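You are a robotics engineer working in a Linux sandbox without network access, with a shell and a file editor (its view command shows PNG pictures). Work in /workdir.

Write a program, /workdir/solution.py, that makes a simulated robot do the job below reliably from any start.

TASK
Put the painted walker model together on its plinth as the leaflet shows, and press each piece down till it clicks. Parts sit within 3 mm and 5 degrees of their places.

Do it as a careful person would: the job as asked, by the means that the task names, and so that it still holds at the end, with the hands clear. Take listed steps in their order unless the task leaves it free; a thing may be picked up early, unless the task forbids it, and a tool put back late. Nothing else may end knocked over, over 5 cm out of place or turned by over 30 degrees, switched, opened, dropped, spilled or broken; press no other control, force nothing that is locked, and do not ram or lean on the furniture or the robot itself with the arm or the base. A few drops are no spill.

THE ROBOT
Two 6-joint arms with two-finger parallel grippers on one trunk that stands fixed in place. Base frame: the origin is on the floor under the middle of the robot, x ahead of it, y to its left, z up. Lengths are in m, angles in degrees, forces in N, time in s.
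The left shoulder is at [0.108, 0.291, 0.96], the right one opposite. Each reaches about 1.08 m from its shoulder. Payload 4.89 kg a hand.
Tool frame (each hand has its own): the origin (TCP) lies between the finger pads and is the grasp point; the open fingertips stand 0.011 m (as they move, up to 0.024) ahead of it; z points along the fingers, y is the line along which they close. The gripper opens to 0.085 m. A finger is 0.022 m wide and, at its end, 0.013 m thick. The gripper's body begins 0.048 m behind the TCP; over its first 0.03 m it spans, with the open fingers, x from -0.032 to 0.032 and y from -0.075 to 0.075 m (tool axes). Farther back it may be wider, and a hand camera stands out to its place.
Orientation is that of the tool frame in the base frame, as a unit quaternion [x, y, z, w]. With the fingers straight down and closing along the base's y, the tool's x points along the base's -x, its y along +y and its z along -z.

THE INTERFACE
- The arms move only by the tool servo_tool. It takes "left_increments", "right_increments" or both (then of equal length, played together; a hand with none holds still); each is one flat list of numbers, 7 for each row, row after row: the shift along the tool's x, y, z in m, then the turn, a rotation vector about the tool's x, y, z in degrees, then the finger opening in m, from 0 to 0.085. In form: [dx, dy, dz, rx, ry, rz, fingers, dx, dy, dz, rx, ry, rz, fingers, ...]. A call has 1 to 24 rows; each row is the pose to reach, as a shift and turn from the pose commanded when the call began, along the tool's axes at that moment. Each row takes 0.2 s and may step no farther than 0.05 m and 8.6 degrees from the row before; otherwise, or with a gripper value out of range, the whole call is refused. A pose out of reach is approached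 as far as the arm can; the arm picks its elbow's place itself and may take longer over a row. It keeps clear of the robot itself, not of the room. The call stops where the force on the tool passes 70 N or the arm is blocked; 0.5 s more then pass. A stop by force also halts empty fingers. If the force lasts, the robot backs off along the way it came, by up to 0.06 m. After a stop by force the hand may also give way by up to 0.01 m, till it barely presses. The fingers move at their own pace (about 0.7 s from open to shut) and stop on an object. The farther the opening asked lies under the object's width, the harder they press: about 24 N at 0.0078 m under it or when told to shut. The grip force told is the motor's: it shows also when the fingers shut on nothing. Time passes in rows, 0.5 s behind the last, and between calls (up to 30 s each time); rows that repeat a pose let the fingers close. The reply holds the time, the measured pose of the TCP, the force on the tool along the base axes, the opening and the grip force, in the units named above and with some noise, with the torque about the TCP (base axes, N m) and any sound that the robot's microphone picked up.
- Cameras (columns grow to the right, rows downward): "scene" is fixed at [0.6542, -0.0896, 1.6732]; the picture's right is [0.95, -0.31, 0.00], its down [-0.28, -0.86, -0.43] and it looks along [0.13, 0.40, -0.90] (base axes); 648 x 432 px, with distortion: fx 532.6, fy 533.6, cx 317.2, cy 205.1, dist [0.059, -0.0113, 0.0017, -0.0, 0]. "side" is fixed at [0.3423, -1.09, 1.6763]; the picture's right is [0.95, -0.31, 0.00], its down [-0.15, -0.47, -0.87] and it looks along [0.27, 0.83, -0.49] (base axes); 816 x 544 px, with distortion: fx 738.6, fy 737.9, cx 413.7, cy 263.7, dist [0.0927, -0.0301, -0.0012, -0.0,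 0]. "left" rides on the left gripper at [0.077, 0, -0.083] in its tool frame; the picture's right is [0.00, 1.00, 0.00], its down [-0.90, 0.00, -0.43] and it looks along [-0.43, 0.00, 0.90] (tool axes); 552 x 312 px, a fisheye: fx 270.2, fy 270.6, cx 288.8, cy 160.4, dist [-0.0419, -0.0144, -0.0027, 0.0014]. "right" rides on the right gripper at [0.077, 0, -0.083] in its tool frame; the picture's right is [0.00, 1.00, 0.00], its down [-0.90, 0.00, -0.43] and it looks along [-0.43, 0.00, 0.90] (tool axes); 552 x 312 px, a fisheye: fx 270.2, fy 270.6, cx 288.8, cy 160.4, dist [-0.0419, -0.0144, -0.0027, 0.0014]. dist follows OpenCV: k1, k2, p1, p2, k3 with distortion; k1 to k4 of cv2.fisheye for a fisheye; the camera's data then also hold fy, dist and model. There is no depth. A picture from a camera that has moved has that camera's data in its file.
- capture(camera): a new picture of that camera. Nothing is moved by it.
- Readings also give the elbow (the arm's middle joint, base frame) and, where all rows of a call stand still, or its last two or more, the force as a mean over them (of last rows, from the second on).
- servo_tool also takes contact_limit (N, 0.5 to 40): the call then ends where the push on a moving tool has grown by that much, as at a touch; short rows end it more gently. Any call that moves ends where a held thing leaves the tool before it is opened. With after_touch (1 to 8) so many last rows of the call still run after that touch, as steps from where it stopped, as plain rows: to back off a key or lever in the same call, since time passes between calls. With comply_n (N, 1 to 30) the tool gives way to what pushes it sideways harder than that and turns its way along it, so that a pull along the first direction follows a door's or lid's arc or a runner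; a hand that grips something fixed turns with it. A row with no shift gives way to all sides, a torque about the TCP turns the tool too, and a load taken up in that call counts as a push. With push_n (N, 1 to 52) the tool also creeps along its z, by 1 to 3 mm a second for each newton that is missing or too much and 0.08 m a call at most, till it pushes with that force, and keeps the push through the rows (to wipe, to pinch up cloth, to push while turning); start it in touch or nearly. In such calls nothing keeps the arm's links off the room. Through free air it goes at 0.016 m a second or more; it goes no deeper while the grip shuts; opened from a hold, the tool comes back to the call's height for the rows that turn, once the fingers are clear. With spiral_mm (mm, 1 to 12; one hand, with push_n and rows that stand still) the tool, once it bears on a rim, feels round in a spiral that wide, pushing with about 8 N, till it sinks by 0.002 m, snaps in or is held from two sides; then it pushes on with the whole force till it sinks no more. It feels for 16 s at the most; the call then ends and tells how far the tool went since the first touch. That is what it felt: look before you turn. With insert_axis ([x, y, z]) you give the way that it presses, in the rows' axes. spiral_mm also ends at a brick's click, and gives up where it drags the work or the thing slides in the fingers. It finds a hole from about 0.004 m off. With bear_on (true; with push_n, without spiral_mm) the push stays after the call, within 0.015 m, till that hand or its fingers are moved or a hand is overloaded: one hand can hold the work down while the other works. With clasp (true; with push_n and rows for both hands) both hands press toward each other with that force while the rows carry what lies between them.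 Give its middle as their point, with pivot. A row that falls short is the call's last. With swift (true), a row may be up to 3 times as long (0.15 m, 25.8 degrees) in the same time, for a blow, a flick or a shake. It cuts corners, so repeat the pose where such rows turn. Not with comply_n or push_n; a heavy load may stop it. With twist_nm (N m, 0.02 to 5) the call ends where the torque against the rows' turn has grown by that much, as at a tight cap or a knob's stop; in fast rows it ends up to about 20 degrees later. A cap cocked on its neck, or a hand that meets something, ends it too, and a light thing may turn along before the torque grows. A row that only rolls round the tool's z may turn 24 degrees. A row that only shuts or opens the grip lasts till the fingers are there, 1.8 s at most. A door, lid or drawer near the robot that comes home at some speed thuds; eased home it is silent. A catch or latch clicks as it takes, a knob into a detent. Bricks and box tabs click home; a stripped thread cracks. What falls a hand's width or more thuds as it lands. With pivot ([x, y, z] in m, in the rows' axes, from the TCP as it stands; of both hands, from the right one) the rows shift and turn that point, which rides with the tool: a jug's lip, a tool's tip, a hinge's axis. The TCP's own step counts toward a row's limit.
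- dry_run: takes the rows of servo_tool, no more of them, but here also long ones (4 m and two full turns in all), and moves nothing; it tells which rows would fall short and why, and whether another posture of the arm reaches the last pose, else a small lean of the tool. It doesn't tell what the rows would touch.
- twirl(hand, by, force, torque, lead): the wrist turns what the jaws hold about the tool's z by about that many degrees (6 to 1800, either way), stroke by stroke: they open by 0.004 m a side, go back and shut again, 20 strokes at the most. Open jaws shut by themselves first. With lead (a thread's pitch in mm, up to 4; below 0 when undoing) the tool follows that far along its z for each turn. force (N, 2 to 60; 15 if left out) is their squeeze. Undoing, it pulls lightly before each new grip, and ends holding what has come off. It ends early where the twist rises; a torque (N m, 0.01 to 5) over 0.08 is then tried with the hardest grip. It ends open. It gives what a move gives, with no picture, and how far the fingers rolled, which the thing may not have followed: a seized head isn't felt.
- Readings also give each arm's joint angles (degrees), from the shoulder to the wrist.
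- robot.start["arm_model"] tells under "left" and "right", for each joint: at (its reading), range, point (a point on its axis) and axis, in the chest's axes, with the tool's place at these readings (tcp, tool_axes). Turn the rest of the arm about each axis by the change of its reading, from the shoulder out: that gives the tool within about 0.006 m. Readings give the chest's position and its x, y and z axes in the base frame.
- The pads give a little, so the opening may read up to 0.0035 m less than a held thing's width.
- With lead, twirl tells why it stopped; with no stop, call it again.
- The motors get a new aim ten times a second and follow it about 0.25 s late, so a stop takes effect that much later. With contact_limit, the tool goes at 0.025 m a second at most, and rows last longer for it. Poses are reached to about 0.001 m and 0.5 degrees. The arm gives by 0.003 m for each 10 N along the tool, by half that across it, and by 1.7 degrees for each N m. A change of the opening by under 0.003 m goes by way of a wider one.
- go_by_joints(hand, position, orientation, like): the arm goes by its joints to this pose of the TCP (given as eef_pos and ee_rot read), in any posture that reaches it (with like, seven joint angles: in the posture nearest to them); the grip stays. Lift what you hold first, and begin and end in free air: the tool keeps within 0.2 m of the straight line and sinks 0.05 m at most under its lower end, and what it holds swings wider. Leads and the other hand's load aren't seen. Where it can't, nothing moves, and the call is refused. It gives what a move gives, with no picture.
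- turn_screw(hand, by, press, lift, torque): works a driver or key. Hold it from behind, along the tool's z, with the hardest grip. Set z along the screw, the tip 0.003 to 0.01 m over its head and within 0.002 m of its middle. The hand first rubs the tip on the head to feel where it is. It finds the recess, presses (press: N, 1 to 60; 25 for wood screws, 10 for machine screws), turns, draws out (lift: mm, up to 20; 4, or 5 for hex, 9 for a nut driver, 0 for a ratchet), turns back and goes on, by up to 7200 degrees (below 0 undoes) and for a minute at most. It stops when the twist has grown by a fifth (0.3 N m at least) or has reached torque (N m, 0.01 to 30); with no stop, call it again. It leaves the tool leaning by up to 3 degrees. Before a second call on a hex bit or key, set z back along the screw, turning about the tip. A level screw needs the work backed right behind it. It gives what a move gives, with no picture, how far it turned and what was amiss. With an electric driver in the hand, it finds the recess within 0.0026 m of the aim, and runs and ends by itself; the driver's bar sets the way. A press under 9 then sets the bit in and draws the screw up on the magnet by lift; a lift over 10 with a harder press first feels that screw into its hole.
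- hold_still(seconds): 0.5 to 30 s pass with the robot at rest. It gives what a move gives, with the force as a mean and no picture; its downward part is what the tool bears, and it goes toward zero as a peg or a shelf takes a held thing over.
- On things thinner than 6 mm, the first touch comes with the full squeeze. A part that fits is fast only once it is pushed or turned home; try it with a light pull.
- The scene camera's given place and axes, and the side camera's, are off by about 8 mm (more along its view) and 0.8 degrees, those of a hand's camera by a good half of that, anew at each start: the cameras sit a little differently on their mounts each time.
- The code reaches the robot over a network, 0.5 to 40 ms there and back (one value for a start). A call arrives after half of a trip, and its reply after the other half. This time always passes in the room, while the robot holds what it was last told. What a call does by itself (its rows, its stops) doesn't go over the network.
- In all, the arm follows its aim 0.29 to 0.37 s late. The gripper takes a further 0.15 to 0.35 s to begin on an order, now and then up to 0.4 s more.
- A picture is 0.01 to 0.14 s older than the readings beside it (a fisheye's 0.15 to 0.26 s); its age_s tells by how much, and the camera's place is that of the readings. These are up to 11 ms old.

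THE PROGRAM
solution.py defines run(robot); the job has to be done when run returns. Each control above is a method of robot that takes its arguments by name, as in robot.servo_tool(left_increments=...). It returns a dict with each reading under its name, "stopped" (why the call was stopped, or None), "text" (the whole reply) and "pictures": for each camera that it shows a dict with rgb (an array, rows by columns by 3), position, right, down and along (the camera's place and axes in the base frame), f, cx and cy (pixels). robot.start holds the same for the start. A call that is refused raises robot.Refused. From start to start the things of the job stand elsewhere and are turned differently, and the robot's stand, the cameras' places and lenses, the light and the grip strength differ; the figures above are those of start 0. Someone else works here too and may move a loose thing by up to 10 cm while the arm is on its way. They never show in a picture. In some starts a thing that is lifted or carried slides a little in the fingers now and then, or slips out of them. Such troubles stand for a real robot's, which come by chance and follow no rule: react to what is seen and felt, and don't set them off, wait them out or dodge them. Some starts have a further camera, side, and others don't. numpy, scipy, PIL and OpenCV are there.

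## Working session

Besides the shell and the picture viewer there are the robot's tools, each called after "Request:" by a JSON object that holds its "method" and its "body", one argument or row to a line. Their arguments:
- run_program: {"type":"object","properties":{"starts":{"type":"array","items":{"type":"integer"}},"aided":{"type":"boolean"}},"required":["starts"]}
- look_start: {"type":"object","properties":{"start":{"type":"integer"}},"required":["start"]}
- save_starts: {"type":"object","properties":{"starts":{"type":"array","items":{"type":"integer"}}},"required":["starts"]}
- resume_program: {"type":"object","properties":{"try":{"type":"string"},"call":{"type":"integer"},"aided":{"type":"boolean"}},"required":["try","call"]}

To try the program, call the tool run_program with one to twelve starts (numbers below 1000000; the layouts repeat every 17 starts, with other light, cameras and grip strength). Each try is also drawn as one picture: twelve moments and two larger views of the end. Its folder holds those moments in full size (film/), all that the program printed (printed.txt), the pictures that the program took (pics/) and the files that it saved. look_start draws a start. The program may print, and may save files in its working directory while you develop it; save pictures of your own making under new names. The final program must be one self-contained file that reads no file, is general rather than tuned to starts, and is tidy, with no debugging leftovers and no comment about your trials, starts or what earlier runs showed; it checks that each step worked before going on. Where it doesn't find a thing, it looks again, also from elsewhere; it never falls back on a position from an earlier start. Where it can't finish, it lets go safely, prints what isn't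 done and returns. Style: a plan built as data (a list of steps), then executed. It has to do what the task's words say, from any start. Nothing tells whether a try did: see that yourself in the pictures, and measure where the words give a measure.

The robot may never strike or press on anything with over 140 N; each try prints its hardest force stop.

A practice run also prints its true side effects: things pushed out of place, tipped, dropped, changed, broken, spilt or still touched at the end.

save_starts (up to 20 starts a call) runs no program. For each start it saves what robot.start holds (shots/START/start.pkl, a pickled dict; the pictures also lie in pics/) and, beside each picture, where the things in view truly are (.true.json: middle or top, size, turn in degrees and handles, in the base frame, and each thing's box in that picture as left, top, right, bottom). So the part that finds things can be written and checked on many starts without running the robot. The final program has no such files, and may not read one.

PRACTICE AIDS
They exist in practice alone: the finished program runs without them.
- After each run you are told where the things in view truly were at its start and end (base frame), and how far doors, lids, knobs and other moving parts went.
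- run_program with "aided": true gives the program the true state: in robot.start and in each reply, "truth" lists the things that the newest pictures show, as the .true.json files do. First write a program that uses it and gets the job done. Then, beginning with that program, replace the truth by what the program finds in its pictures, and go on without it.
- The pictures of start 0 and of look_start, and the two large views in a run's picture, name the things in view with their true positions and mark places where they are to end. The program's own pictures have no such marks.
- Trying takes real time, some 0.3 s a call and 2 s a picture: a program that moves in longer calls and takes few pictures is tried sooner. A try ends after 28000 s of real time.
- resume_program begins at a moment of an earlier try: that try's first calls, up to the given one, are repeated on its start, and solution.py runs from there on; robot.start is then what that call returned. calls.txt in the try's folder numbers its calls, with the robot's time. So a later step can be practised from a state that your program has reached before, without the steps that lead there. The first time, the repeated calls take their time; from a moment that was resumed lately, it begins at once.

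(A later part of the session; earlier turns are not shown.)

```bash
cd /workdir/dev; python3 build.py final; cd ../src; cat 10_math.py 20_shape.py 30_parts.py 35_kit.py 40_hand.py
```

```text
1849 lines
"""Put the walker model together on its plinth.

The parts are known by their shapes and paints. One hand's camera is trued on the plinth, and
then finds them on the table. Each is taken in the leaflet's order, aimed by that camera, pressed
down till it clicks, and looked at. A part that has moved, slipped or fallen is looked for again.
The plan, a list of steps, stands at the end of this file.
"""

import contextlib
import itertools
from collections import Counter
from dataclasses import dataclass, replace
from functools import cache, cached_property

import cv2
import numpy as np
from scipy.optimize import least_squares
from scipy.spatial import ConvexHull, cKDTree
from scipy.spatial.distance import cdist
from scipy.spatial.transform import Rotation

X, Y, Z = np.eye(3)
inv = np.linalg.inv
norm = np.linalg.norm


# --------------------------------------------------------------------------------------
# Poses: 4 x 4 matrices, lengths in mm, angles in degrees
# --------------------------------------------------------------------------------------

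def unit(v):
    return v / (norm(v, axis=-1, keepdims=True) + 1e-12)


def pose(position=(0, 0, 0), rotation=np.eye(3)):
    T = np.eye(4)
    T[:3, :3], T[:3, 3] = rotation, position
    return T


def turn(rotvec):
    return pose(rotation=cv2.Rodrigues(np.radians(np.asarray(rotvec, float)))[0])


def twist(six):
    """The pose given by a shift and a rotation vector."""
    return pose(six[:3]) @ turn(six[3:6])


def untwist(T):
    return np.r_[T[:3, 3], Rotation.from_matrix(T[:3, :3]).as_rotvec(degrees=True)]


def apply(T, points):
    return np.asarray(points) @ T[:3, :3].T + T[:3, 3]


def bearing(v):
    return np.degrees(np.arctan2(v[1], v[0]))


def angle(a, b):
    return np.degrees(np.arccos(np.clip(unit(a) @ unit(b), -1, 1)))


def lattice(*axes):
    return np.stack(np.meshgrid(*axes, indexing="ij"), -1).astype(float)


# --------------------------------------------------------------------------------------
# Solids: a paint and a stack of rings of corners, convex as a whole
# --------------------------------------------------------------------------------------

def prism(paint, z0, z1, *corners):
    return paint, np.array([[(x, y, z) for x, y in corners] for z in (z0, z1)], float)


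def box(paint, x0, x1, y0, y1, z0, z1):
    return prism(paint, z0, z1, (x0, y0), (x1, y0), (x1, y1), (x0, y1))


def block(paint, x, y, half_x, half_y, z0, z1):
    return box(paint, x - half_x, x + half_x, y - half_y, y + half_y, z0, z1)


def lathe(paint, x, y, *profile, sides=16):
    """A round solid about an upright axis; the profile lists (height, radius)."""
    a = np.arange(sides) * 2 * np.pi / sides
    ring = np.c_[np.cos(a), np.sin(a), 0 * a] * 2 / (1 + np.cos(np.pi / sides))
    return paint, np.array([ring * r + (x, y, z) for z, r in profile])


def rod(paint, start, end, radius, end_radius=None, sides=12):
    way = np.subtract(end, start)
    w = unit(way)
    u = unit(np.cross(w, Z if abs(w[2]) < 0.9 else X))
    rings = lathe(paint, 0, 0, (0, radius), (norm(way), end_radius or radius), sides=sides)[1]
    return paint, rings @ [u, np.cross(w, u), w] + start


def tab(x, y, z, half_x, half_y):
    """A square stud with a chamfered top."""
    foot = block("stud", x, y, half_x, half_y, z, z + STUD - 2.5)[1]
    top = block("stud", x, y, half_x - 1.2, half_y - 1.2, z, z + STUD)[1][1:]
    return "stud", np.concatenate([foot, top])


def pin(x, y, z, radius):
    """A round stud with a chamfered top."""
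    return lathe("stud", x, y, (z, radius), (z + STUD - 2.5, radius), (z + STUD, radius - 1), sides=10)


def moved(T, solid):
    return solid[0], apply(T, solid[1])


class Shape:
    """A rigid body made of convex solids, with its faces and points along its edges."""

    def __init__(self, solids):
        self.solids = solids
        normals, offsets, paints, edges, self.faces = [], [], [], [], []
        for paint, rings in solids:
            levels, sides, _ = rings.shape
            ahead = np.roll(rings, -1, 1)
            walls = np.cross(ahead[1:] - rings[:-1], rings[1:] - ahead[:-1]).reshape(-1, 3)
            caps = np.cross(rings[[0, -1]], ahead[[0, -1]]).sum(1)
            on_face = np.r_[rings[[0, -1], 0], rings[:-1].reshape(-1, 3)]
            n = unit(np.r_[caps, walls])
            n *= np.sign(((on_face - rings.mean((0, 1))) * n).sum(1))[:, None]
            first = len(normals)
            face = first + np.r_[np.zeros(sides), 2 + np.arange(len(walls)), np.ones(sides)]
            face = face.astype(int).reshape(levels + 1, sides)
            for level, i in itertools.product(range(levels), range(sides)):
                edges.append((rings[level, i], ahead[level, i], face[level, i], face[level + 1, i]))
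                if level < levels - 1:
                    edges.append((rings[level, i], rings[level + 1, i], face[level + 1, i - 1], face[level + 1, i]))
            self.faces.append(slice(first, first + len(n)))
            normals += list(n)
            offsets += list((n * on_face).sum(1))
            paints += [paint] * len(n)
        self.normals, self.offsets, self.paints = np.array(normals), np.array(offsets), np.array(paints + [""])
        self.corners = np.concatenate([rings.reshape(-1, 3) for _, rings in solids])
        self.middle = (self.corners.min(0) + self.corners.max(0)) / 2
        self.radius = norm(self.corners - self.middle, axis=1).max()

        start, end, left, right = map(np.array, zip(*edges))
        length = norm(end - start, axis=1)
        count = np.maximum(1, np.round(length / 2)).astype(int)
        edge = np.repeat(np.arange(len(count)), count)
        share = np.concatenate([(np.arange(c) + 0.5) / c for c in count])
        self.edge_points = start[edge] + (end - start)[edge] * share[:, None]
        self.edge_ways = unit(end - start)[edge]
        self.edge_lengths = (length / count)[edge]
        self.edge_normals = self.normals[left[edge]], self.normals[right[edge]]

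    def cast(self, origin, ways):
        """Distance to, and number of, the first face that each ray meets (inf and -1 for none)."""
        depths = np.float32(self.offsets - self.normals @ origin)[:, None]
        distance, face = np.full(len(ways), np.inf), np.full(len(ways), -1)
        for own in self.faces:
            slope = np.float32(self.normals[own] @ ways.T)
            slope[slope == 0] = 1e-9
            far = depths[own] / slope
            entry, leave = np.where(slope < 0, far, -np.inf), np.where(slope > 0, far, np.inf)
            enter = entry.max(0)
            hit = np.flatnonzero((enter > 0) & (enter < np.minimum(leave.min(0), distance)))
            distance[hit], face[hit] = enter[hit], own.start + entry[:, hit].argmax(0)
        return distance, face

    def clearance(self, points):
        """How far each point lies outside the shape (at the least); below 0 inside it."""
        return np.min([(self.normals[own] @ points.T - self.offsets[own, None]).max(0) for own in self.faces], 0)

    def outline(self, eye):
        """The edges that show from a place: points, their directions, and weights."""
        rays = self.edge_points - eye
        left, right = self.edge_normals
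        front_left, front_right = (left * rays).sum(1) < 0, (right * rays).sum(1) < 0
        i = np.flatnonzero((front_left != front_right) | (front_left & ((left * right).sum(1) < 0.6)))
        i = i[self.cast(eye, unit(rays[i]))[0] > norm(rays[i], axis=1) - 0.4]
        across = np.cross(unit(rays[i]), self.edge_ways[i])
        a, b = np.split(self.cast(eye, unit(np.r_[rays[i] + 0.6 * unit(across), rays[i] - 0.6 * unit(across)]))[1], 2)
        one_paint = self.paints[a] == self.paints[b]
        shows = ~one_paint | ((a >= 0) & ((self.normals[a] * self.normals[b]).sum(1) < 0.6))
        weights = norm(across, axis=1) * self.edge_lengths[i] * np.where(one_paint, 0.2, 0.5)
        return self.edge_points[i][shows], self.edge_ways[i][shows], weights[shows]

    def skin(self, eye, pitch):
        """Points spread over what shows from a place, with their face numbers."""
        w = unit(self.middle - eye)
        u = unit(np.cross(w, X if abs(w[0]) < 0.7 else Y))
        span = np.arange(-self.radius, self.radius, pitch)
        ways = unit(self.middle - eye + lattice(span, span).reshape(-1, 2) @ [u, np.cross(w, u)])
        distance, face = self.cast(eye, ways)
        return eye + ways[face >= 0] * distance[face >= 0, None], face[face >= 0]

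    @cached_property
    def centroid(self):
        spans = (np.arange(low + 0.5, high, 1.5) for low, high in zip(self.corners.min(0), self.corners.max(0)))
        points = lattice(*spans).reshape(-1, 3)
        return points[self.clearance(points) < 0].mean(0)

    @cached_property
    def cloud(self):
        """Points about 3 mm apart all over the surface."""
        eyes = self.middle + 2000 * unit(lattice(*[(-1, 1)] * 3).reshape(-1, 3))
        points = np.concatenate([self.edge_points] + [self.skin(eye, 3)[0] for eye in eyes])
        points = points[self.clearance(points) > -0.5]
        return points[np.unique(np.round(points / 3), axis=0, return_index=True)[1]]


# --------------------------------------------------------------------------------------
# The kit. Each part stands on z = 0 and faces -y.
# --------------------------------------------------------------------------------------

STUD = 7.5
SAND = 21.2


def plinth():
    return [block("brown", 0, 0, 74.4, 59.4, 0, 16.7), block("sand", 0, 0, 69.3, 54.4, 16.7, SAND),
            tab(-20, 0, SAND, 3.5, 7), tab(20, 0, SAND, 7, 3.5),
            lathe("blue", 58.9, -42.6, (SAND, 9.9), (45, 9.9)),
            moved(pose((-54.8, -40, 0)) @ turn(13.4 * Z), block("clay", 0, 0, 10.2, 10.2, SAND, 40.2))]


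def leg(paint):
    return [box(paint, -11.6, 11.6, -20.5, 13.8, 0, 10), block(paint, 0, 0, 8.1, 8.8, 10, 38.2),
            box(paint, -7.2, 7.2, -12.4, -9.3, 33, 47.7), block("iron", 0, 0, 6.7, 6.7, 38.2, 57.1),
            rod("steel", (-9.3, 0, 40.4), (9.3, 0, 40.4), 6.7), rod("iron", (-9, 0, 13.2), (9, 0, 13.2), 5.5),
            tab(0, 0, 57.1, 3.9, 3.9),
            *[box("iron", x - 2.5, x + 2.5, -24.6, -20.5, 0.4, 5) for x in (-8, 0, 8)],
            *[rod("steel", (x, 10, 10), (x, 8.2, 33), 1.3, sides=6) for x in (-4.5, 4.5)]]


def hip():
    return [block("iron", 0, 0, 29.5, 10.7, 0, 13), lathe("steel", 0, 0, (13, 10.5), (17.5, 10.5)),
            block("cream", 0, 0, 7.7, 12.4, 0.5, 12), rod("brass", (-31.2, 0, 6.5), (31.2, 0, 6.5), 5.3),
            tab(0, 0, 17.3, 6.9, 4.4)]


def torso():
    return [block("green", 0, 0, 22.3, 16.5, 0, 37), tab(0, 0, 37.2, 7.9, 3.9),
            box("iron", -12.9, 12.9, -39.8, -16.5, 0.5, 5), tab(0, -29.7, 5.2, 5.9, 3.4),
            box("iron", -19.2, 19.2, 16.5, 39, 0.5, 5), tab(0, 29, 5.2, 9.8, 2.8),
            box("iron", -40.5, -22.3, -8.6, 8.6, 14, 21.5), tab(-32.8, 0, 21.3, 3, 5.4),
            box("iron", 22.3, 40.5, -8.6, 8.6, 14, 21.5), tab(32.8, 0, 21.3, 4.4, 3.4),
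            box("red", -16.9, -13, -16.9, -16.5, 3.8, 35.7), box("yellow", 13, 16.9, -16.9, -16.5, 3.8, 35.7)]


def arm(side):
    x = 8.4 * side
    solids = [block("green", -1.05 * side, 0, 17.2, 9.7, 40.1, 50.9), pin(0.45 * side, 0, 50.9, 3.3),
              block("iron", x, 0, 5.5, 6.5, 14.8, 40.1), box("green", x - 9, x + 9, -31.7, 10.5, 0, 14.8),
              rod("steel", (x, -24.7, 14.8), (x, -7.6, 40.1), 1.2, sides=6),
              rod("brass", (x + 9 * side, 2, 7.7), (x + 10.7 * side, 2, 7.7), 5.3)]
    if side < 0:
        return solids + [rod("steel", (x, -31.7, 7.7), (x, -55.7, 7.7), 7.2, 0.3)]
    jaw = [[(3.2, -31.7), (8.7, -31.7), (10.8, -43.6), (6.2, -43.6)],
           [(6.2, -43.6), (10.8, -43.6), (3.8, -53), (2.8, -53)]]
    return solids + [prism("steel", 3.9, 11.2, *[(x + k * a, b) for a, b in piece]) for piece in jaw for k in (-1, 1)]


def cockpit():
    return [block("cream", 0, 0, 11.7, 11.6, 0, 22.2), box("cyan", -8.6, 8.6, -11.8, -11.6, 11.8, 18.5),
            lathe("orange", 0, -2.7, (22.2, 4.9), (28.2, 4.7), (30.9, 3), (32.2, 1), sides=12)]


def engine():
    return [block("black", 0, 0, 20.5, 10, 0, 25), block("grille", 0, 0, 15.9, 10.4, 3, 20.4),
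            pin(-12, 0, 25, 2.8), pin(12, 0, 25, 2.8)]


def pipe():
    return [lathe("copper", 0, 0, (0, 6.4), (22, 6.4)), lathe("copper", 0, 0, (22, 7.3), (23.5, 5.4)),
            lathe("copper", 0, 0, (23.5, 5.4), (35, 5.4)), lathe("copper", 0, 0, (35, 5.4), (37.4, 6.6)),
            lathe("soot", 0, 0, (37.4, 4.4), (37.5, 4.4))]


def dome(paint):
    return [lathe(paint, 0, 0, (0, 13.8), (7.5, 13.2), (12, 10.9), (14.7, 6.5), (16, 3), sides=20)]


def pod():
    return [block("white", 0, 0, 16.5, 10.5, 0, 14.9), pin(0, 0, 15.1, 2.8),
            *[rod("pink", (x, -12.7, 7.9), (x, 12.7, 7.9), 2.7, sides=8) for x in (-9.9, 0, 9.9)]]


def dish():
    return [lathe("iron", 0, 0, (0, 6.4), (11.1, 6.4)), lathe("steel", 0, 0, (11.1, 4), (19.4, 14), sides=20),
            lathe("brass", 0, 0, (19.4, 0.7), (24.6, 1.5), sides=6)]


@dataclass(frozen=True)
class Grip:
    """Where the pads go on a standing part: about the upright through (x, y), down to the
    height `low`, closing along `bearing` (0 for x, 90 for y) till they are `width` apart."""
    bearing: float
    width: float
    low: float
    x: float = 0
    y: float = 0


@dataclass(frozen=True, eq=False)
class Rest:
    """One way in which a shape can lie on a table at z = 0."""
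    pose: np.ndarray


UPRIGHT = Rest(np.eye(4))


@dataclass(frozen=True, eq=False)
class Kind:
    """A sort of part. It looks the same again after a turn by `period`; 0 if it is round."""
    name: str
    shape: Shape
    period: float
    grips: tuple = ()

    @cached_property
    def twins(self):
        return [turn(yaw * Z) for yaw in np.arange(0, 360, self.period or 15)]

    @cached_property
    def falls(self):
        """The ways in which the part can lie when it has fallen over: on those faces of its
        hull that bring its weight lower than any face near them does, but not on a slender end."""
        faces = ConvexHull(self.shape.corners).equations
        downs, heights = faces[:, :3], -faces @ np.r_[self.shape.centroid, 1]
        taken, rests = [-Z], []
        for i in np.argsort(heights):
            deepest = heights[i] < heights[downs @ downs[i] > 0.94].min() + 0.01
            steady = (faces @ np.r_[self.shape.centroid + heights[i] * downs[i], 1]).max() < 0.01
            alike = (angle(apply(twin, downs[i]), down) <= 20 for twin in self.twins for down in taken)
            if deepest and steady and heights[i] < 2.9 * heights.min() and not any(alike):
                taken.append(downs[i])
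                down = downs[i] if self.period else np.array([norm(downs[i, :2]), 0, downs[i, 2]])
                T = turn(angle(down, -Z) * unit(np.cross(down + 1e-9 * X, -Z)))
                lying = apply(T, self.shape.corners)
                rests.append(Rest(pose(-np.r_[apply(T, self.shape.middle)[:2], lying[:, 2].min()]) @ T))
        return rests


LEG_GRIPS = Grip(0, 18, 27), Grip(90, 20, 20, y=-3)
ARM_GRIPS = Grip(90, 19.8, 36), Grip(0, 34.4, 40)
DOME_GRIPS = Grip(90, 27.5, 1.2),

PLINTH = Kind("plinth", Shape(plinth()), 360)
RED_LEG = Kind("red leg", Shape(leg("red")), 360, LEG_GRIPS)
YELLOW_LEG = Kind("yellow leg", Shape(leg("yellow")), 360, LEG_GRIPS)
HIP = Kind("hip block", Shape(hip()), 180, (Grip(90, 22, 2), Grip(0, 60, 2)))
TORSO = Kind("torso", Shape(torso()), 360, (Grip(90, 33.9, 15), Grip(0, 45, 30)))
ENGINE = Kind("engine", Shape(engine()), 180, (Grip(0, 42, 5, y=3), Grip(90, 21, 3)))
COCKPIT = Kind("cockpit", Shape(cockpit()), 360, (Grip(0, 25, 4, y=-2), Grip(90, 25, 3)))
PIPE = Kind("exhaust pipe", Shape(pipe()), 0, (Grip(90, 13.6, 12),))
DRILL_ARM = Kind("drill arm", Shape(arm(-1)), 360, ARM_GRIPS)
CLAW_ARM = Kind("claw arm", Shape(arm(1)), 360, ARM_GRIPS)
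RED_DOME = Kind("red dome", Shape(dome("red")), 0, DOME_GRIPS)
YELLOW_DOME = Kind("yellow dome", Shape(dome("yellow")), 0, DOME_GRIPS)
POD = Kind("signal pod", Shape(pod()), 180, (Grip(0, 33.9, 4), Grip(90, 22, 2)))
DISH = Kind("radar dish", Shape(dish()), 0, (Grip(90, 27.8, 6),))

# The leaflet: each part in its turn, with its place on the plinth.
LEAFLET = [
    (RED_LEG, (-20, 0, 22.2)), (YELLOW_LEG, (20, 0, 22.2)),
    (HIP, (0, 0, 80.4)),
    (TORSO, (0, 0, 98.5)),
    (ENGINE, (0, 29, 104.5)), (COCKPIT, (0, -30, 104.5)),
    (PIPE, (-12, 29, 130.3)), (PIPE, (12, 29, 130.3)),
    (DRILL_ARM, (-43.5, 0, 80.5)), (CLAW_ARM, (43.5, 0, 80.5)),
    (RED_DOME, (-44, 0, 132.5)), (YELLOW_DOME, (44, 0, 132.5)),
    (POD, (0, 0, 136.6)), (DISH, (0, 0, 152.6)),
]


# --------------------------------------------------------------------------------------
# The gripper, in its tool frame
# --------------------------------------------------------------------------------------

def fingertip(opening):
    """How far the fingertips stand ahead of the TCP; they swing forward as they close."""
    return np.sqrt(57.15 ** 2 - (opening / 2 - 5.5) ** 2) - 32.9


@cache
def gripper(opening):
    inner, tip = opening / 2, fingertip(opening)
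    link = prism("", -19.5, 19.5, (-88, 6), (-88, 19), (tip - 41, inner + 14), (tip - 41, inner - 1))
    finger = [box("", -11, 11, inner, inner + 7.5, tip - 37.5, tip),
              box("", -11, 11, inner + 7.5, inner + 13.5, tip - 40, tip - 6),
              box("", -14, 14, inner + 5, inner + 31, tip - 58, tip - 41),
              box("", -14, 14, 54, 78, -98, -36),
              ("", link[1][..., ::-1])]
    return Shape(finger + [moved(turn(180 * Z), solid) for solid in finger] + [block("", 0, 0, 20, 42, -100, -49)])


@cache
def whole_hand(opening):
    """All that can touch things: the gripper, the sloping backs of its fingers, camera, plug and wrist."""
    inner, tip = opening / 2, fingertip(opening)
    outline = prism("", -13, 13, (tip - 6, inner + 7), (tip - 6, inner + 13), (tip - 28, inner + 33),
                    (tip - 58, inner + 33), (tip - 58, inner + 7))
    back = "", outline[1][..., ::-1]
    return Shape(gripper(opening).solids + [
        back, moved(turn(180 * Z), back), box("", 30, 100, -22, 22, -122, -83), box("", -56, -30, -22, 22, -127, -85),
        lathe("", 0, 0, (-190, 46), (-98, 46), sides=8), lathe("", 0, 0, (-300, 62), (-180, 62), sides=8)])
```

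```bash
cd /workdir/src; cat 50_view.py 60_find.py
```

```text
# --------------------------------------------------------------------------------------
# Pictures
# --------------------------------------------------------------------------------------

def camera_pose(picture):
    axes = Rotation.from_matrix(np.column_stack([picture[k] for k in ("right", "down", "along")]))
    return pose(1000 * np.asarray(picture["position"]), axes.as_matrix())


class View:
    """A picture and its camera. `hand` is the (shape, pose) of the fingers that show in it."""

    def __init__(self, picture, told=None, hand=None, balance=1):
        self.rgb, self.hand, self.balance = picture["rgb"], hand, balance
        self.focal = np.array([picture["f"], picture["fy"]])
        self.centre = np.array([picture["cx"], picture["cy"]])
        self.dist = np.asarray(picture["dist"], float)
        self.fisheye = picture["model"] == "fisheye"
        self.told = camera_pose(picture) if told is None else told
        self.remount(np.zeros(6))

    def remount(self, mount):
        """Correct the camera's told place by a shift and turn in its own axes."""
        self.pose = self.told @ twist(mount)
        self.eye = self.pose[:3, 3]

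    def bend(self, t):
        k, t2 = self.dist, t * t
        return 1 + t2 * (k[0] + t2 * (k[1] + t2 * (k[2] + t2 * k[3])))

    def project(self, points):
        q = (points - self.eye) @ self.pose[:3, :3]
        if self.fisheye:
            r = np.hypot(q[..., 0], q[..., 1]) + 1e-9
            t = np.minimum(np.arctan2(r, q[..., 2]), 1.5)
            xy = q[..., :2] * (t * self.bend(t) / r)[..., None]
        else:
            k = self.dist
            a, b = np.moveaxis(np.clip(q[..., :2] / np.maximum(q[..., 2:], 1e-6), -1, 1), -1, 0)
            r2 = a * a + b * b
            g = 1 + r2 * (k[0] + r2 * (k[1] + r2 * k[4])) + 2 * (k[2] * b + k[3] * a)
            xy = np.stack([a * g + k[3] * r2, b * g + k[2] * r2], -1)
        return xy * self.focal + self.centre

    def on_level(self, pixels, z):
        """Where the rays through these pixels of a fisheye meet a level plane."""
        xy = (pixels - self.centre) / self.focal
        t = r = norm(xy, axis=-1, keepdims=True) + 1e-9
        for _ in range(8):
            t = r / self.bend(t)
        rays = np.concatenate([xy * np.sin(t) / r, np.cos(t)], -1) @ self.pose[:3, :3].T
        return self.eye + rays * (z - self.eye[2]) / rays[..., 2:]

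    @cached_property
    def smooth(self):
        return cv2.GaussianBlur(self.rgb.astype(np.float32), (0, 0), 0.6)

    def colours(self, pixels):
        return read(self.smooth, pixels) * np.float32(self.balance)

    def streaks(self, pixels):
        (left, top), (right, bottom) = np.maximum(pixels.min(0) - 2, 0).astype(int), (pixels.max(0) + 4).astype(int)
        return read(streaks(self.smooth[top:bottom, left:right], 0.02), pixels[None] - (left, top))[0]

    @cached_property
    def busy(self):
        """1 where the picture is crowded with edges, as on things and not on the bare table."""
        light = cv2.GaussianBlur(np.log(self.smooth + 20), (0, 0), 0.8)
        slope = norm(np.dstack([cv2.Sobel(light, -1, *order, scale=1 / 8) for order in ((1, 0), (0, 1))]), axis=2)
        disc = cv2.getStructuringElement(cv2.MORPH_ELLIPSE, (15, 15))
        return cv2.morphologyEx((slope > 0.035).astype(np.uint8), cv2.MORPH_CLOSE, disc)

    @cached_property
    def frame(self):
        """1 where the lens gives a picture."""
        mask = np.zeros(self.rgb.shape[:2], np.uint8)
        mask[3:-3, 3:-3] = 1
        if self.fisheye:
            rows, columns = np.indices(mask.shape)
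            mask[np.hypot(columns - mask.shape[1] / 2, rows - mask.shape[0] / 2) > 0.47 * mask.shape[1]] = 0
        return mask

    @cached_property
    def free(self):
        """1 where the picture shows the room, and not the camera's own hand."""
        mask = self.frame.copy()
        if self.hand:
            shape, T = self.hand
            for _, rings in shape.solids:
                corners = apply(T, rings.reshape(-1, 3))
                pixels = self.project((corners[:, None] + corners).reshape(-1, 3) / 2)
                cv2.fillConvexPoly(mask, cv2.convexHull(np.round(pixels).astype(np.int32)), 0)
        return cv2.erode(mask, np.ones((9, 9), np.uint8))

    def shows(self, points, others=()):
        """Which points lie in the picture, hidden neither by the hand nor by other (shape, pose)."""
        shown = read(self.frame, self.project(points)[None], cv2.INTER_NEAREST)[0] > 0
        rays = points - self.eye
        depth, ways = norm(rays, axis=1), unit(rays)
        for shape, T in [*others, *filter(None, [self.hand])]:
            near = shown & (norm(np.cross(ways, apply(T, shape.middle) - self.eye), axis=1) < shape.radius)
            if near.any():
                shown[near] = shape.cast(apply(inv(T), self.eye), ways[near] @ T[:3, :3])[0] > depth[near] - 1
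        return shown


def read(image, pixels, interpolation=cv2.INTER_LINEAR):
    return cv2.remap(image, pixels.astype(np.float32), None, interpolation)


def white_balance(views, site):
    """The gains that give the plinth's sand its own colour and brightness."""
    sand = apply(site, lattice(np.arange(-35, 36, 2), np.arange(18, 45, 2), [SAND])[:, :, 0])
    seen = np.concatenate([read(view.rgb, view.project(sand)).reshape(-1, 3) for view in views])
    return np.divide((183, 153, 110), np.maximum(np.median(seen, 0), 20))


def calibrate(views, site):
    """Find how a hand's camera really sits on its mount: so that all its pictures show the grains
    of the plinth's sand in the same places. Gives its shift and turn, and the sand's rise."""
    pitch, half = 0.5, 14
    grid = lattice(np.arange(-95, 95, pitch), np.arange(-85, 85, pitch), [SAND])[:, :, 0]
    spots = [(round((x + 95) / pitch), round((y + 85) / pitch))
             for x in range(-54, 55, 12) for y in range(-42, 43, 12)
             if not (abs(x) > 40 and y < -20) and not (abs(x) < 36 and abs(y) < 14)]
    ground = apply(site, grid)
    guess = np.zeros(7)
    for reach in (30, 6, 2):
        grains = []
        for view in views:
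            view.remount(guess)
            grey = read(view.smooth, view.project(ground + guess[6] * Z), cv2.INTER_CUBIC).mean(2)
            grains.append(cv2.GaussianBlur(grey, (0, 0), 1) - cv2.GaussianBlur(grey, (0, 0), 4))
        matches = []
        for (i, first), (j, second) in itertools.combinations(enumerate(views), 2):
            pairs = []
            for a, b in spots:
                wide = half + reach
                fit = cv2.matchTemplate(grains[j][a - wide:a + wide + 1, b - wide:b + wide + 1],
                                        grains[i][a - half:a + half + 1, b - half:b + half + 1], cv2.TM_CCOEFF_NORMED)
                _, best, _, (c, r) = cv2.minMaxLoc(fit)
                if best > 0.6 and 0 < min(c, r) and max(c, r) < 2 * reach:
                    shift = r + summit(*fit[r - 1:r + 2, c]) - reach, c + summit(*fit[r, c - 1:c + 2]) - reach, 0
                    pairs.append(apply(site, grid[a, b] + pitch * np.array([(0, 0, 0), shift])) + guess[6] * Z)
            if pairs:
                here, there = np.array(pairs).transpose(1, 0, 2)
                matches.append((first, first.project(here), second, second.project(there)))
        if sum(len(match[1]) for match in matches) < 40:
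            return None

        def misfit(six_and_level):
            for view in views:
                view.remount(six_and_level)
            z = ground[0, 0, 2] + six_and_level[6]
            gaps = [(one.on_level(p, z) - other.on_level(q, z))[:, :2].ravel() for one, p, other, q in matches]
            return np.r_[np.concatenate(gaps), six_and_level * (0.05, 0.05, 0.05, 0.4, 0.4, 0.4, 0.05)]

        guess = least_squares(misfit, guess, loss="cauchy", f_scale=1 if reach > 6 else 0.25).x
    for view in views:
        view.remount(guess)
    return guess


def summit(before, peak, after):
    """Where a parabola through three samples peaks, counted from the middle one."""
    return 0.5 * (before - after) / np.minimum(before - 2 * peak + after, -1e-9)


def trace(view, points, ways, reach):
    """Look for an edge within `reach` pixels across each model edge. Gives the change of the
    pixel distance per mm that the point moves, that distance, and the edge's contrast."""
    pixels = view.project(points)
    per_mm = np.stack([view.project(points + 0.01 * axis) - pixels for axis in (X, Y, Z)], 1) / 0.01
    along = unit(np.einsum("ij,ijk->ik", ways, per_mm))
    across = along[:, ::-1] * (-1, 1)
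    steps = np.arange(-reach - 1, reach + 1.01, 0.5)
    line = pixels[:, None] + steps[:, None] * across[:, None]
    profile = sum(read(view.smooth, line + k * along[:, None], cv2.INTER_CUBIC) for k in (-1, 0, 1)) / 3
    slope = norm(profile[:, 2:] - profile[:, :-2], axis=2)
    inner, steps = slope[:, 1:-1], steps[2:-2]
    peaks = (inner >= slope[:, 2:]) & (inner > slope[:, :-2])
    appeal = peaks * np.sqrt(inner) * np.exp(-0.5 * (steps / (0.6 * reach)) ** 2)
    best, each = appeal.argmax(1), np.arange(len(points))
    found = peaks[each, best]
    offset = steps[best] + 0.5 * summit(*(slope[each, best + k] for k in range(3)))
    return np.einsum("ijk,ik->ij", per_mm, across), np.where(found, offset, 0), found * inner[each, best]


def edges_in(view, shape, T, others):
    points, ways, weights = shape.outline(apply(inv(T), view.eye))
    points = apply(T, points)
    shown = view.shows(points, others) if len(points) else []
    return points[shown], ways[shown] @ T[:3, :3].T, weights[shown]


def around(pitch, rings=1):
    """Shifts on a square grid, as starts for `align`."""
    steps = pitch * np.arange(-rings, rings + 1)
    return lattice(steps, steps, *[[0]] * 4).reshape(-1, 6)


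def align(shape, T, views, others, doubt, pivot=None, starts=around(0, 0)):
    """Move a shape from the pose T till its edges lie on those in the pictures. `doubt` tells how
    far it may be off in each shift and turn, in the axes of `pivot` (level, if not given); the
    search begins at each of `starts`, and the best fit is taken."""
    pivot = pose(apply(T, shape.middle)) if pivot is None else pivot
    edges = [(view, *edges_in(view, shape, T, others)) for view in views]
    edges = [edge for edge in edges if len(edge[1])]
    stiffness, fits = 1 / np.square(doubt), [(-np.inf, np.zeros(6))]
    for change in np.array(starts if edges else [], float):
        for reach in (4, 3, 2.5, 2, 2):
            move, terms = pivot @ twist(change) @ inv(pivot), []
            for view, points, ways, weights in edges:
                points = apply(move, points)
                gain, offsets, contrast = trace(view, points, ways @ move[:3, :3].T, reach)
                gain, lever = gain @ pivot[:3, :3], apply(inv(pivot), points) - change[:3]
                rows = np.c_[gain, np.radians(np.cross(lever, gain))]
                terms.append((rows, offsets, weights * np.minimum(contrast / 20, 1)))
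            rows, offsets, weights = map(np.concatenate, zip(*terms))
            step = np.zeros(6)
            for slack in (0.5, 0.35, 0.25, 0.25):
                trust = weights / (1 + ((offsets - rows @ step) / (slack * reach)) ** 2)
                step = np.linalg.solve(rows.T @ (rows * trust[:, None]) + np.diag(stiffness),
                                       rows.T @ (trust * offsets) - stiffness * change)
            change += step
        fits.append((trust.sum() - stiffness @ change ** 2, change))
    return pivot @ twist(max(fits, key=lambda fit: fit[0])[1]) @ inv(pivot) @ T


# --------------------------------------------------------------------------------------
# Finding things
# --------------------------------------------------------------------------------------

# Each paint: redness and its spread, yellowness and its spread, brightness when facing up.
PAINTS = {
    "sand": (18, 6, 35, 7, 140), "brown": (14, 9, 16, 11, 95), "clay": (37, 8, 45, 8, 105),
    "blue": (-19, 10, -42, 16, 145), "red": (88, 22, 53, 14, 105), "yellow": (20, 12, 76, 17, 185),
    "green": (-19, 7, 25, 8, 112), "cream": (8, 6, 22, 8, 195), "orange": (52, 16, 75, 16, 160),
    "cyan": (-16, 12, -5, 14, 145), "black": (2, 6, 2, 7, 76), "grille": (20, 10, 52, 20, 130),
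    "iron": (-1, 6, 2, 7, 95), "steel": (2, 6, 5, 7, 140), "stud": (1, 6, 4, 7, 195),
    "copper": (42, 13, 46, 14, 135), "white": (0, 5, 1, 7, 245), "brass": (19, 10, 55, 18, 125),
    "soot": (35, 25, 35, 25, 48), "pink": (42, 22, 27, 14, 125),
}


def tones(rgb):
    """Redness, yellowness and log brightness."""
    r, g, b = np.moveaxis(rgb, -1, 0)
    light = (r + g + b) / 3
    return 100 * (r - g) / (light + 20), 100 * ((r + g) / 2 - b) / (light + 20), np.log(light + 1)


def likeness(tone, paint, facing_up):
    """From 0 to 1: how much these tones look like the paint, on a top (1) or on a side (0).
    A side is darker, and may take a warm glow from a wooden table."""
    red, red_spread, yellow, yellow_spread, light = PAINTS[paint]
    redder, yellower = tone[0] - red, tone[1] - yellow
    glow = np.clip(0.4 * redder + 0.8 * yellower, 0, np.float32(18 - 12 * facing_up ** 2))
    shade = np.abs(tone[2] - np.log(light * (0.55 + 0.45 * facing_up), dtype=np.float32))
    return np.exp(-0.5 * (((redder - glow / 2) / red_spread) ** 2 + ((yellower - glow) / yellow_spread) ** 2
                          + (np.maximum(shade - 0.15, 0) / 0.3) ** 2))


def streaks(image, faint):
    """Cosine and sine of twice the direction in which the image changes; near 0 where the change
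    is faint beside the brightness."""
    dx, dy = (cv2.Sobel(np.log(image + 20), -1, *order, scale=1 / 8) for order in ((1, 0), (0, 1)))
    xx, yy, xy = (cv2.transform(product, np.ones((1, 3))) for product in (dx * dx, dy * dy, dx * dy))
    return np.dstack([xx - yy, 2 * xy]) / (xx + yy + faint ** 2)[..., None]


def rate(shape, T, views, others, chance=0.01):
    """From 0 to 1: how well the pictures show this shape's edges and paints at the pose T. It falls
    steeply where no greater share of the edges is met than `chance` may give."""
    edges, colours = np.zeros(2), {}
    for view in views:
        points, ways, weights = edges_in(view, shape, T, others)
        if not len(points):
            continue
        sharpness = (200 / norm(apply(T, shape.middle) - view.eye)) ** 2
        pixels = view.project(points)
        u, v = unit(view.project(points + 0.1 * ways) - pixels).T
        response = (view.streaks(pixels) * np.c_[v * v - u * u, -2 * u * v]).sum(1)
        edges += sharpness * np.array([weights @ response, weights.sum()])

        points, faces = shape.skin(apply(inv(T), view.eye), max(2, shape.radius / 16))
        shown = view.shows(apply(T, points), others)
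        if shown.any():
            tone = np.array(tones(view.colours(view.project(apply(T, points[shown]))[None])[0]))
            paints, up = shape.paints[faces[shown]], np.clip(shape.normals[faces[shown]] @ T[2, :3], 0, 1)
            for paint in set(paints):
                own = paints == paint
                sums = np.array([likeness(tone[:, own], paint, up[own]).sum(), own.sum()])
                colours[paint] = colours.get(paint, 0) + sharpness * sums
    if not colours:
        return 0.0
    matched, area = np.array(list(colours.values())).T
    colour = np.exp(np.average(np.log(0.05 + 0.95 * matched / area), weights=np.sqrt(area)))
    met = max(edges[0] / edges[1], 0)
    return float(np.sqrt(met * colour) * min(met / chance, 1) ** 2)


class Overview:
    """Pictures merged on level slices over a stretch of the table, to search it densely."""

    def __init__(self, views, site, half_size, pitch=2.0):
        self.views, self.axes, self.pitch, self.slices = views, pose(rotation=site[:3, :3]), pitch, {}
        self.grid = apply(site, lattice(*(np.arange(-half, half, pitch) for half in half_size), [0])[:, :, 0])

    def slice(self, level):
        """For the slice at this height: the merged streaks, and for each view, packed small, the
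        cells where it counts with its shares and tones there. Near and steep views count the most."""
        if level not in self.slices:
            points, images, weights = self.grid + level * Z, [], []
            for view in self.views:
                pixels, rays = view.project(points), view.eye - points
                quality = np.float32(rays[..., 2] / np.einsum("...i,...i", rays, rays))
                weights.append(read(view.free, pixels, cv2.INTER_NEAREST) * quality * quality * quality)
                images.append(np.float16(view.colours(pixels)))
            total, merged, samples = sum(weights) + 1e-15, 0, []
            for weight, image in zip(weights, map(np.float32, images)):
                shares = weight / total
                merged += shares[..., None] * streaks(image, 0.035)
                counts = shares > 0.08
                samples.append((np.packbits(counts), np.float16([shares[counts], *tones(image[counts])])))
            self.slices[level] = np.float16(merged), samples
        return self.slices[level]

    def paint(self, level, paint, facing_up):
        sums = np.zeros(self.grid.shape[:2], np.float32)
        for counts, sample in self.slice(level)[1]:
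            shares, *tone = np.float32(sample)
            sums.ravel()[np.unpackbits(counts, count=sums.size) > 0] += shares * likeness(tone, paint, facing_up)
        return sums

    def guesses(self, shape, rest, turns, count):
        """The likeliest poses of a shape that lies as `rest` says, turned by up to `turns` degrees."""
        (spots, paints, ups), (marks, ways) = template(shape, rest)
        rim = int(2 * shape.radius / self.pitch)

        def padded(image):
            return cv2.copyMakeBorder(image, rim, rim, rim, rim, cv2.BORDER_CONSTANT)

        def shifted(image, point):
            a, b = rim + np.round(point[:2] / self.pitch).astype(int)
            return image[a:a + self.grid.shape[0], b:b + self.grid.shape[1]]

        keys = [(4 * round(spot[2] / 4), paint, up) for spot, paint, up in zip(spots, paints, ups)]
        amounts = Counter(paints.tolist())
        paint_maps = {key: padded(self.paint(*key)) for key in set(keys)}
        levels = [4 * round(mark[2] / 4) for mark in marks]
        edge_maps = {level: cv2.split(padded(np.float32(self.slice(level)[0]))) for level in set(levels)}
        yaws = np.arange(0, max(turns, 1), min(15, 150 * self.pitch / shape.radius))
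        scores, found = np.empty((len(yaws), *self.grid.shape[:2]), np.float32), []
        for k, yaw in enumerate(yaws):
            R = turn(yaw * Z)
            matched = dict.fromkeys(amounts, 0)
            for key, spot in zip(keys, apply(R, spots)):
                matched[key[1]] += shifted(paint_maps[key], spot)
            logs = (np.log(0.05 + matched[paint] / amount) * amount for paint, amount in amounts.items())
            colour = np.exp(sum(logs) / len(spots))
            edge = sum(shifted(edge_maps[level][0], mark) * float(u * u - v * v)
                       - shifted(edge_maps[level][1], mark) * float(2 * u * v)
                       for level, mark, (u, v, _) in zip(levels, apply(R, marks), apply(R, ways)))
            scores[k] = colour * np.maximum(edge, 0) / len(marks)
        while len(found) < count and scores.max() > 0:
            k, a, b = np.unravel_index(scores.argmax(), scores.shape)
            found.append((scores[k, a, b], pose(self.grid[a, b]) @ self.axes @ turn(yaws[k] * Z) @ rest.pose))
            gap = np.abs(yaws - yaws[k])
            scores[np.minimum(gap, turns - gap) < 35, max(a - 6, 0):a + 7, max(b - 6, 0):b + 7] = 0
        return found


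@cache
def template(shape, rest):
    """Some points on a lying shape's paints and on its edges, as they show from above."""
    lying = Shape([moved(rest.pose, solid) for solid in shape.solids])
    eyes = lying.middle + 400 * np.array([Z] + [apply(turn(a * Z), (0.5, 0, 0.87)) for a in range(15, 360, 60)])
    spots, faces = map(np.concatenate, zip(*(lying.skin(eye, lying.radius / 14) for eye in eyes)))
    _, paint, amount = np.unique(lying.paints[faces], return_inverse=True, return_counts=True)
    order = np.argsort(paint, kind="stable")
    i = order[spread(amount[paint[order]] ** -0.3, 48)]
    marks, ways, weights = lying.outline(lying.middle + 2000 * Z)
    j = spread(weights, 48)
    return ((spots[i], lying.paints[faces[i]], (lying.normals[faces[i], 2] > 0.7).astype(int)),
            (marks[j], unit(ways[j] * (1, 1, 0))))


def spread(weights, count):
    """So many indices, evenly spread by weight."""
    return np.searchsorted(np.cumsum(weights), (np.arange(count) + 0.5) / count * weights.sum())


ON_TABLE = 4, 4, 0.01, 0.01, 0.01, 8
ASKEW = 4, 4, 2, 6, 6, 8


@dataclass(eq=False)
class Sighting:
    """A pose at which the pictures may show a part, how far that may be off, how well they do and
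    how many. It counts for less if the `earlier` views, taken while the part was elsewhere, show it too."""
    kind: Kind
    pose: np.ndarray
    doubt: tuple = ON_TABLE
    earlier: tuple = ()
    rating: float = 0
    witnesses: int = 0

    @property
    def middle(self):
        return apply(self.pose, self.kind.shape.middle)

    def agrees(self, T, shift, degrees):
        """Whether the part at the pose T would be within so many mm and degrees of this one."""
        between = inv(T) @ self.pose
        spin = bearing(between[:3, 0]) + self.kind.period / 2
        spin = spin % self.kind.period - self.kind.period / 2 if self.kind.period else 0
        return norm(between[:3, 3]) < shift and max(angle(between[:3, 2], Z), abs(spin)) < degrees

    def overlaps(self, shape, T):
        if norm(self.middle - apply(T, shape.middle)) > self.kind.shape.radius + shape.radius:
            return False
        return np.mean(shape.clearance(apply(inv(T) @ self.pose, self.kind.shape.cloud[::5])) < 0) > 0.03

    def nearest(self, views, others):
        return sorted((view for view in views if view.shows(self.middle[None], others)[0]),
                      key=lambda view: norm(view.eye - self.middle))[:4]

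    def examine(self, views, others, starts=around(0, 0)):
        """Refine the pose and the rating with the nearest views."""
        shape, views = self.kind.shape, self.nearest(views, others)
        self.pose = align(shape, self.pose, views, others, self.doubt, starts=starts)
        self.rating = rate(shape, self.pose, views, others, 0.01 if self.kind is PLINTH else 0.46)
        self.witnesses = len(views)
        #@ self.raw = self.rating, rate(shape, self.pose, self.nearest(self.earlier, []), [])
        if rate(shape, self.pose, self.nearest(self.earlier, []), []) > 0.5 * self.rating:
            self.rating *= 0.6
        return self

    def tilted(self, rotvec):
        """The same, turned about its middle."""
        T = pose(self.middle) @ turn(rotvec) @ pose(-self.middle) @ self.pose
        return Sighting(self.kind, T, ASKEW, self.earlier)


def leaflet_in(views, plinth):
    """The foot of the leaflet, as a pose with its x along it: the long line behind the plinth
    beyond which the table turns to bright paper."""
    lines = [plinth @ turn(yaw * Z) @ pose(y * Y) for yaw in np.arange(-30, 30, 1.5) for y in range(179, 450, 3)]
    marks = lattice((4, -4), np.arange(-150, 151, 15), [0])[:, :, 0, (1, 0, 2)].reshape(-1, 3)
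    points, rises = np.array([apply(T, marks) for T in lines]), []
    for view in views:
        pixels = view.project(points)
        blue = np.log(read(view.smooth, pixels)[..., 2] + 20)
        blue[read(view.free, pixels, cv2.INTER_NEAREST) == 0] = np.nan
        rises.append(np.subtract(*np.split(blue, 2, axis=1)))
    rises = np.hstack(rises)
    return lines[np.argmax(np.nansum(np.clip(rises, -0.15, 0.15), 1) / (np.isfinite(rises).sum(1) + 20))]


def clutter_in(views, site, half_size):
    """Points above the table that every view shows as busy: things that are not of the kit."""
    grid = apply(site, lattice(*(np.arange(-half, half, 4) for half in half_size), np.arange(12, 105, 10)))
    seen = busy = 0
    for view in views:
        pixels = view.project(grid.reshape(len(grid), -1, 3))
        free = read(view.free, pixels, cv2.INTER_NEAREST)
        seen, busy = seen + free, busy + free * read(view.busy, pixels, cv2.INTER_NEAREST)
    return grid[np.cumprod(((seen > 1) & (busy == seen)).reshape(grid.shape[:3]), 2) > 0]
```

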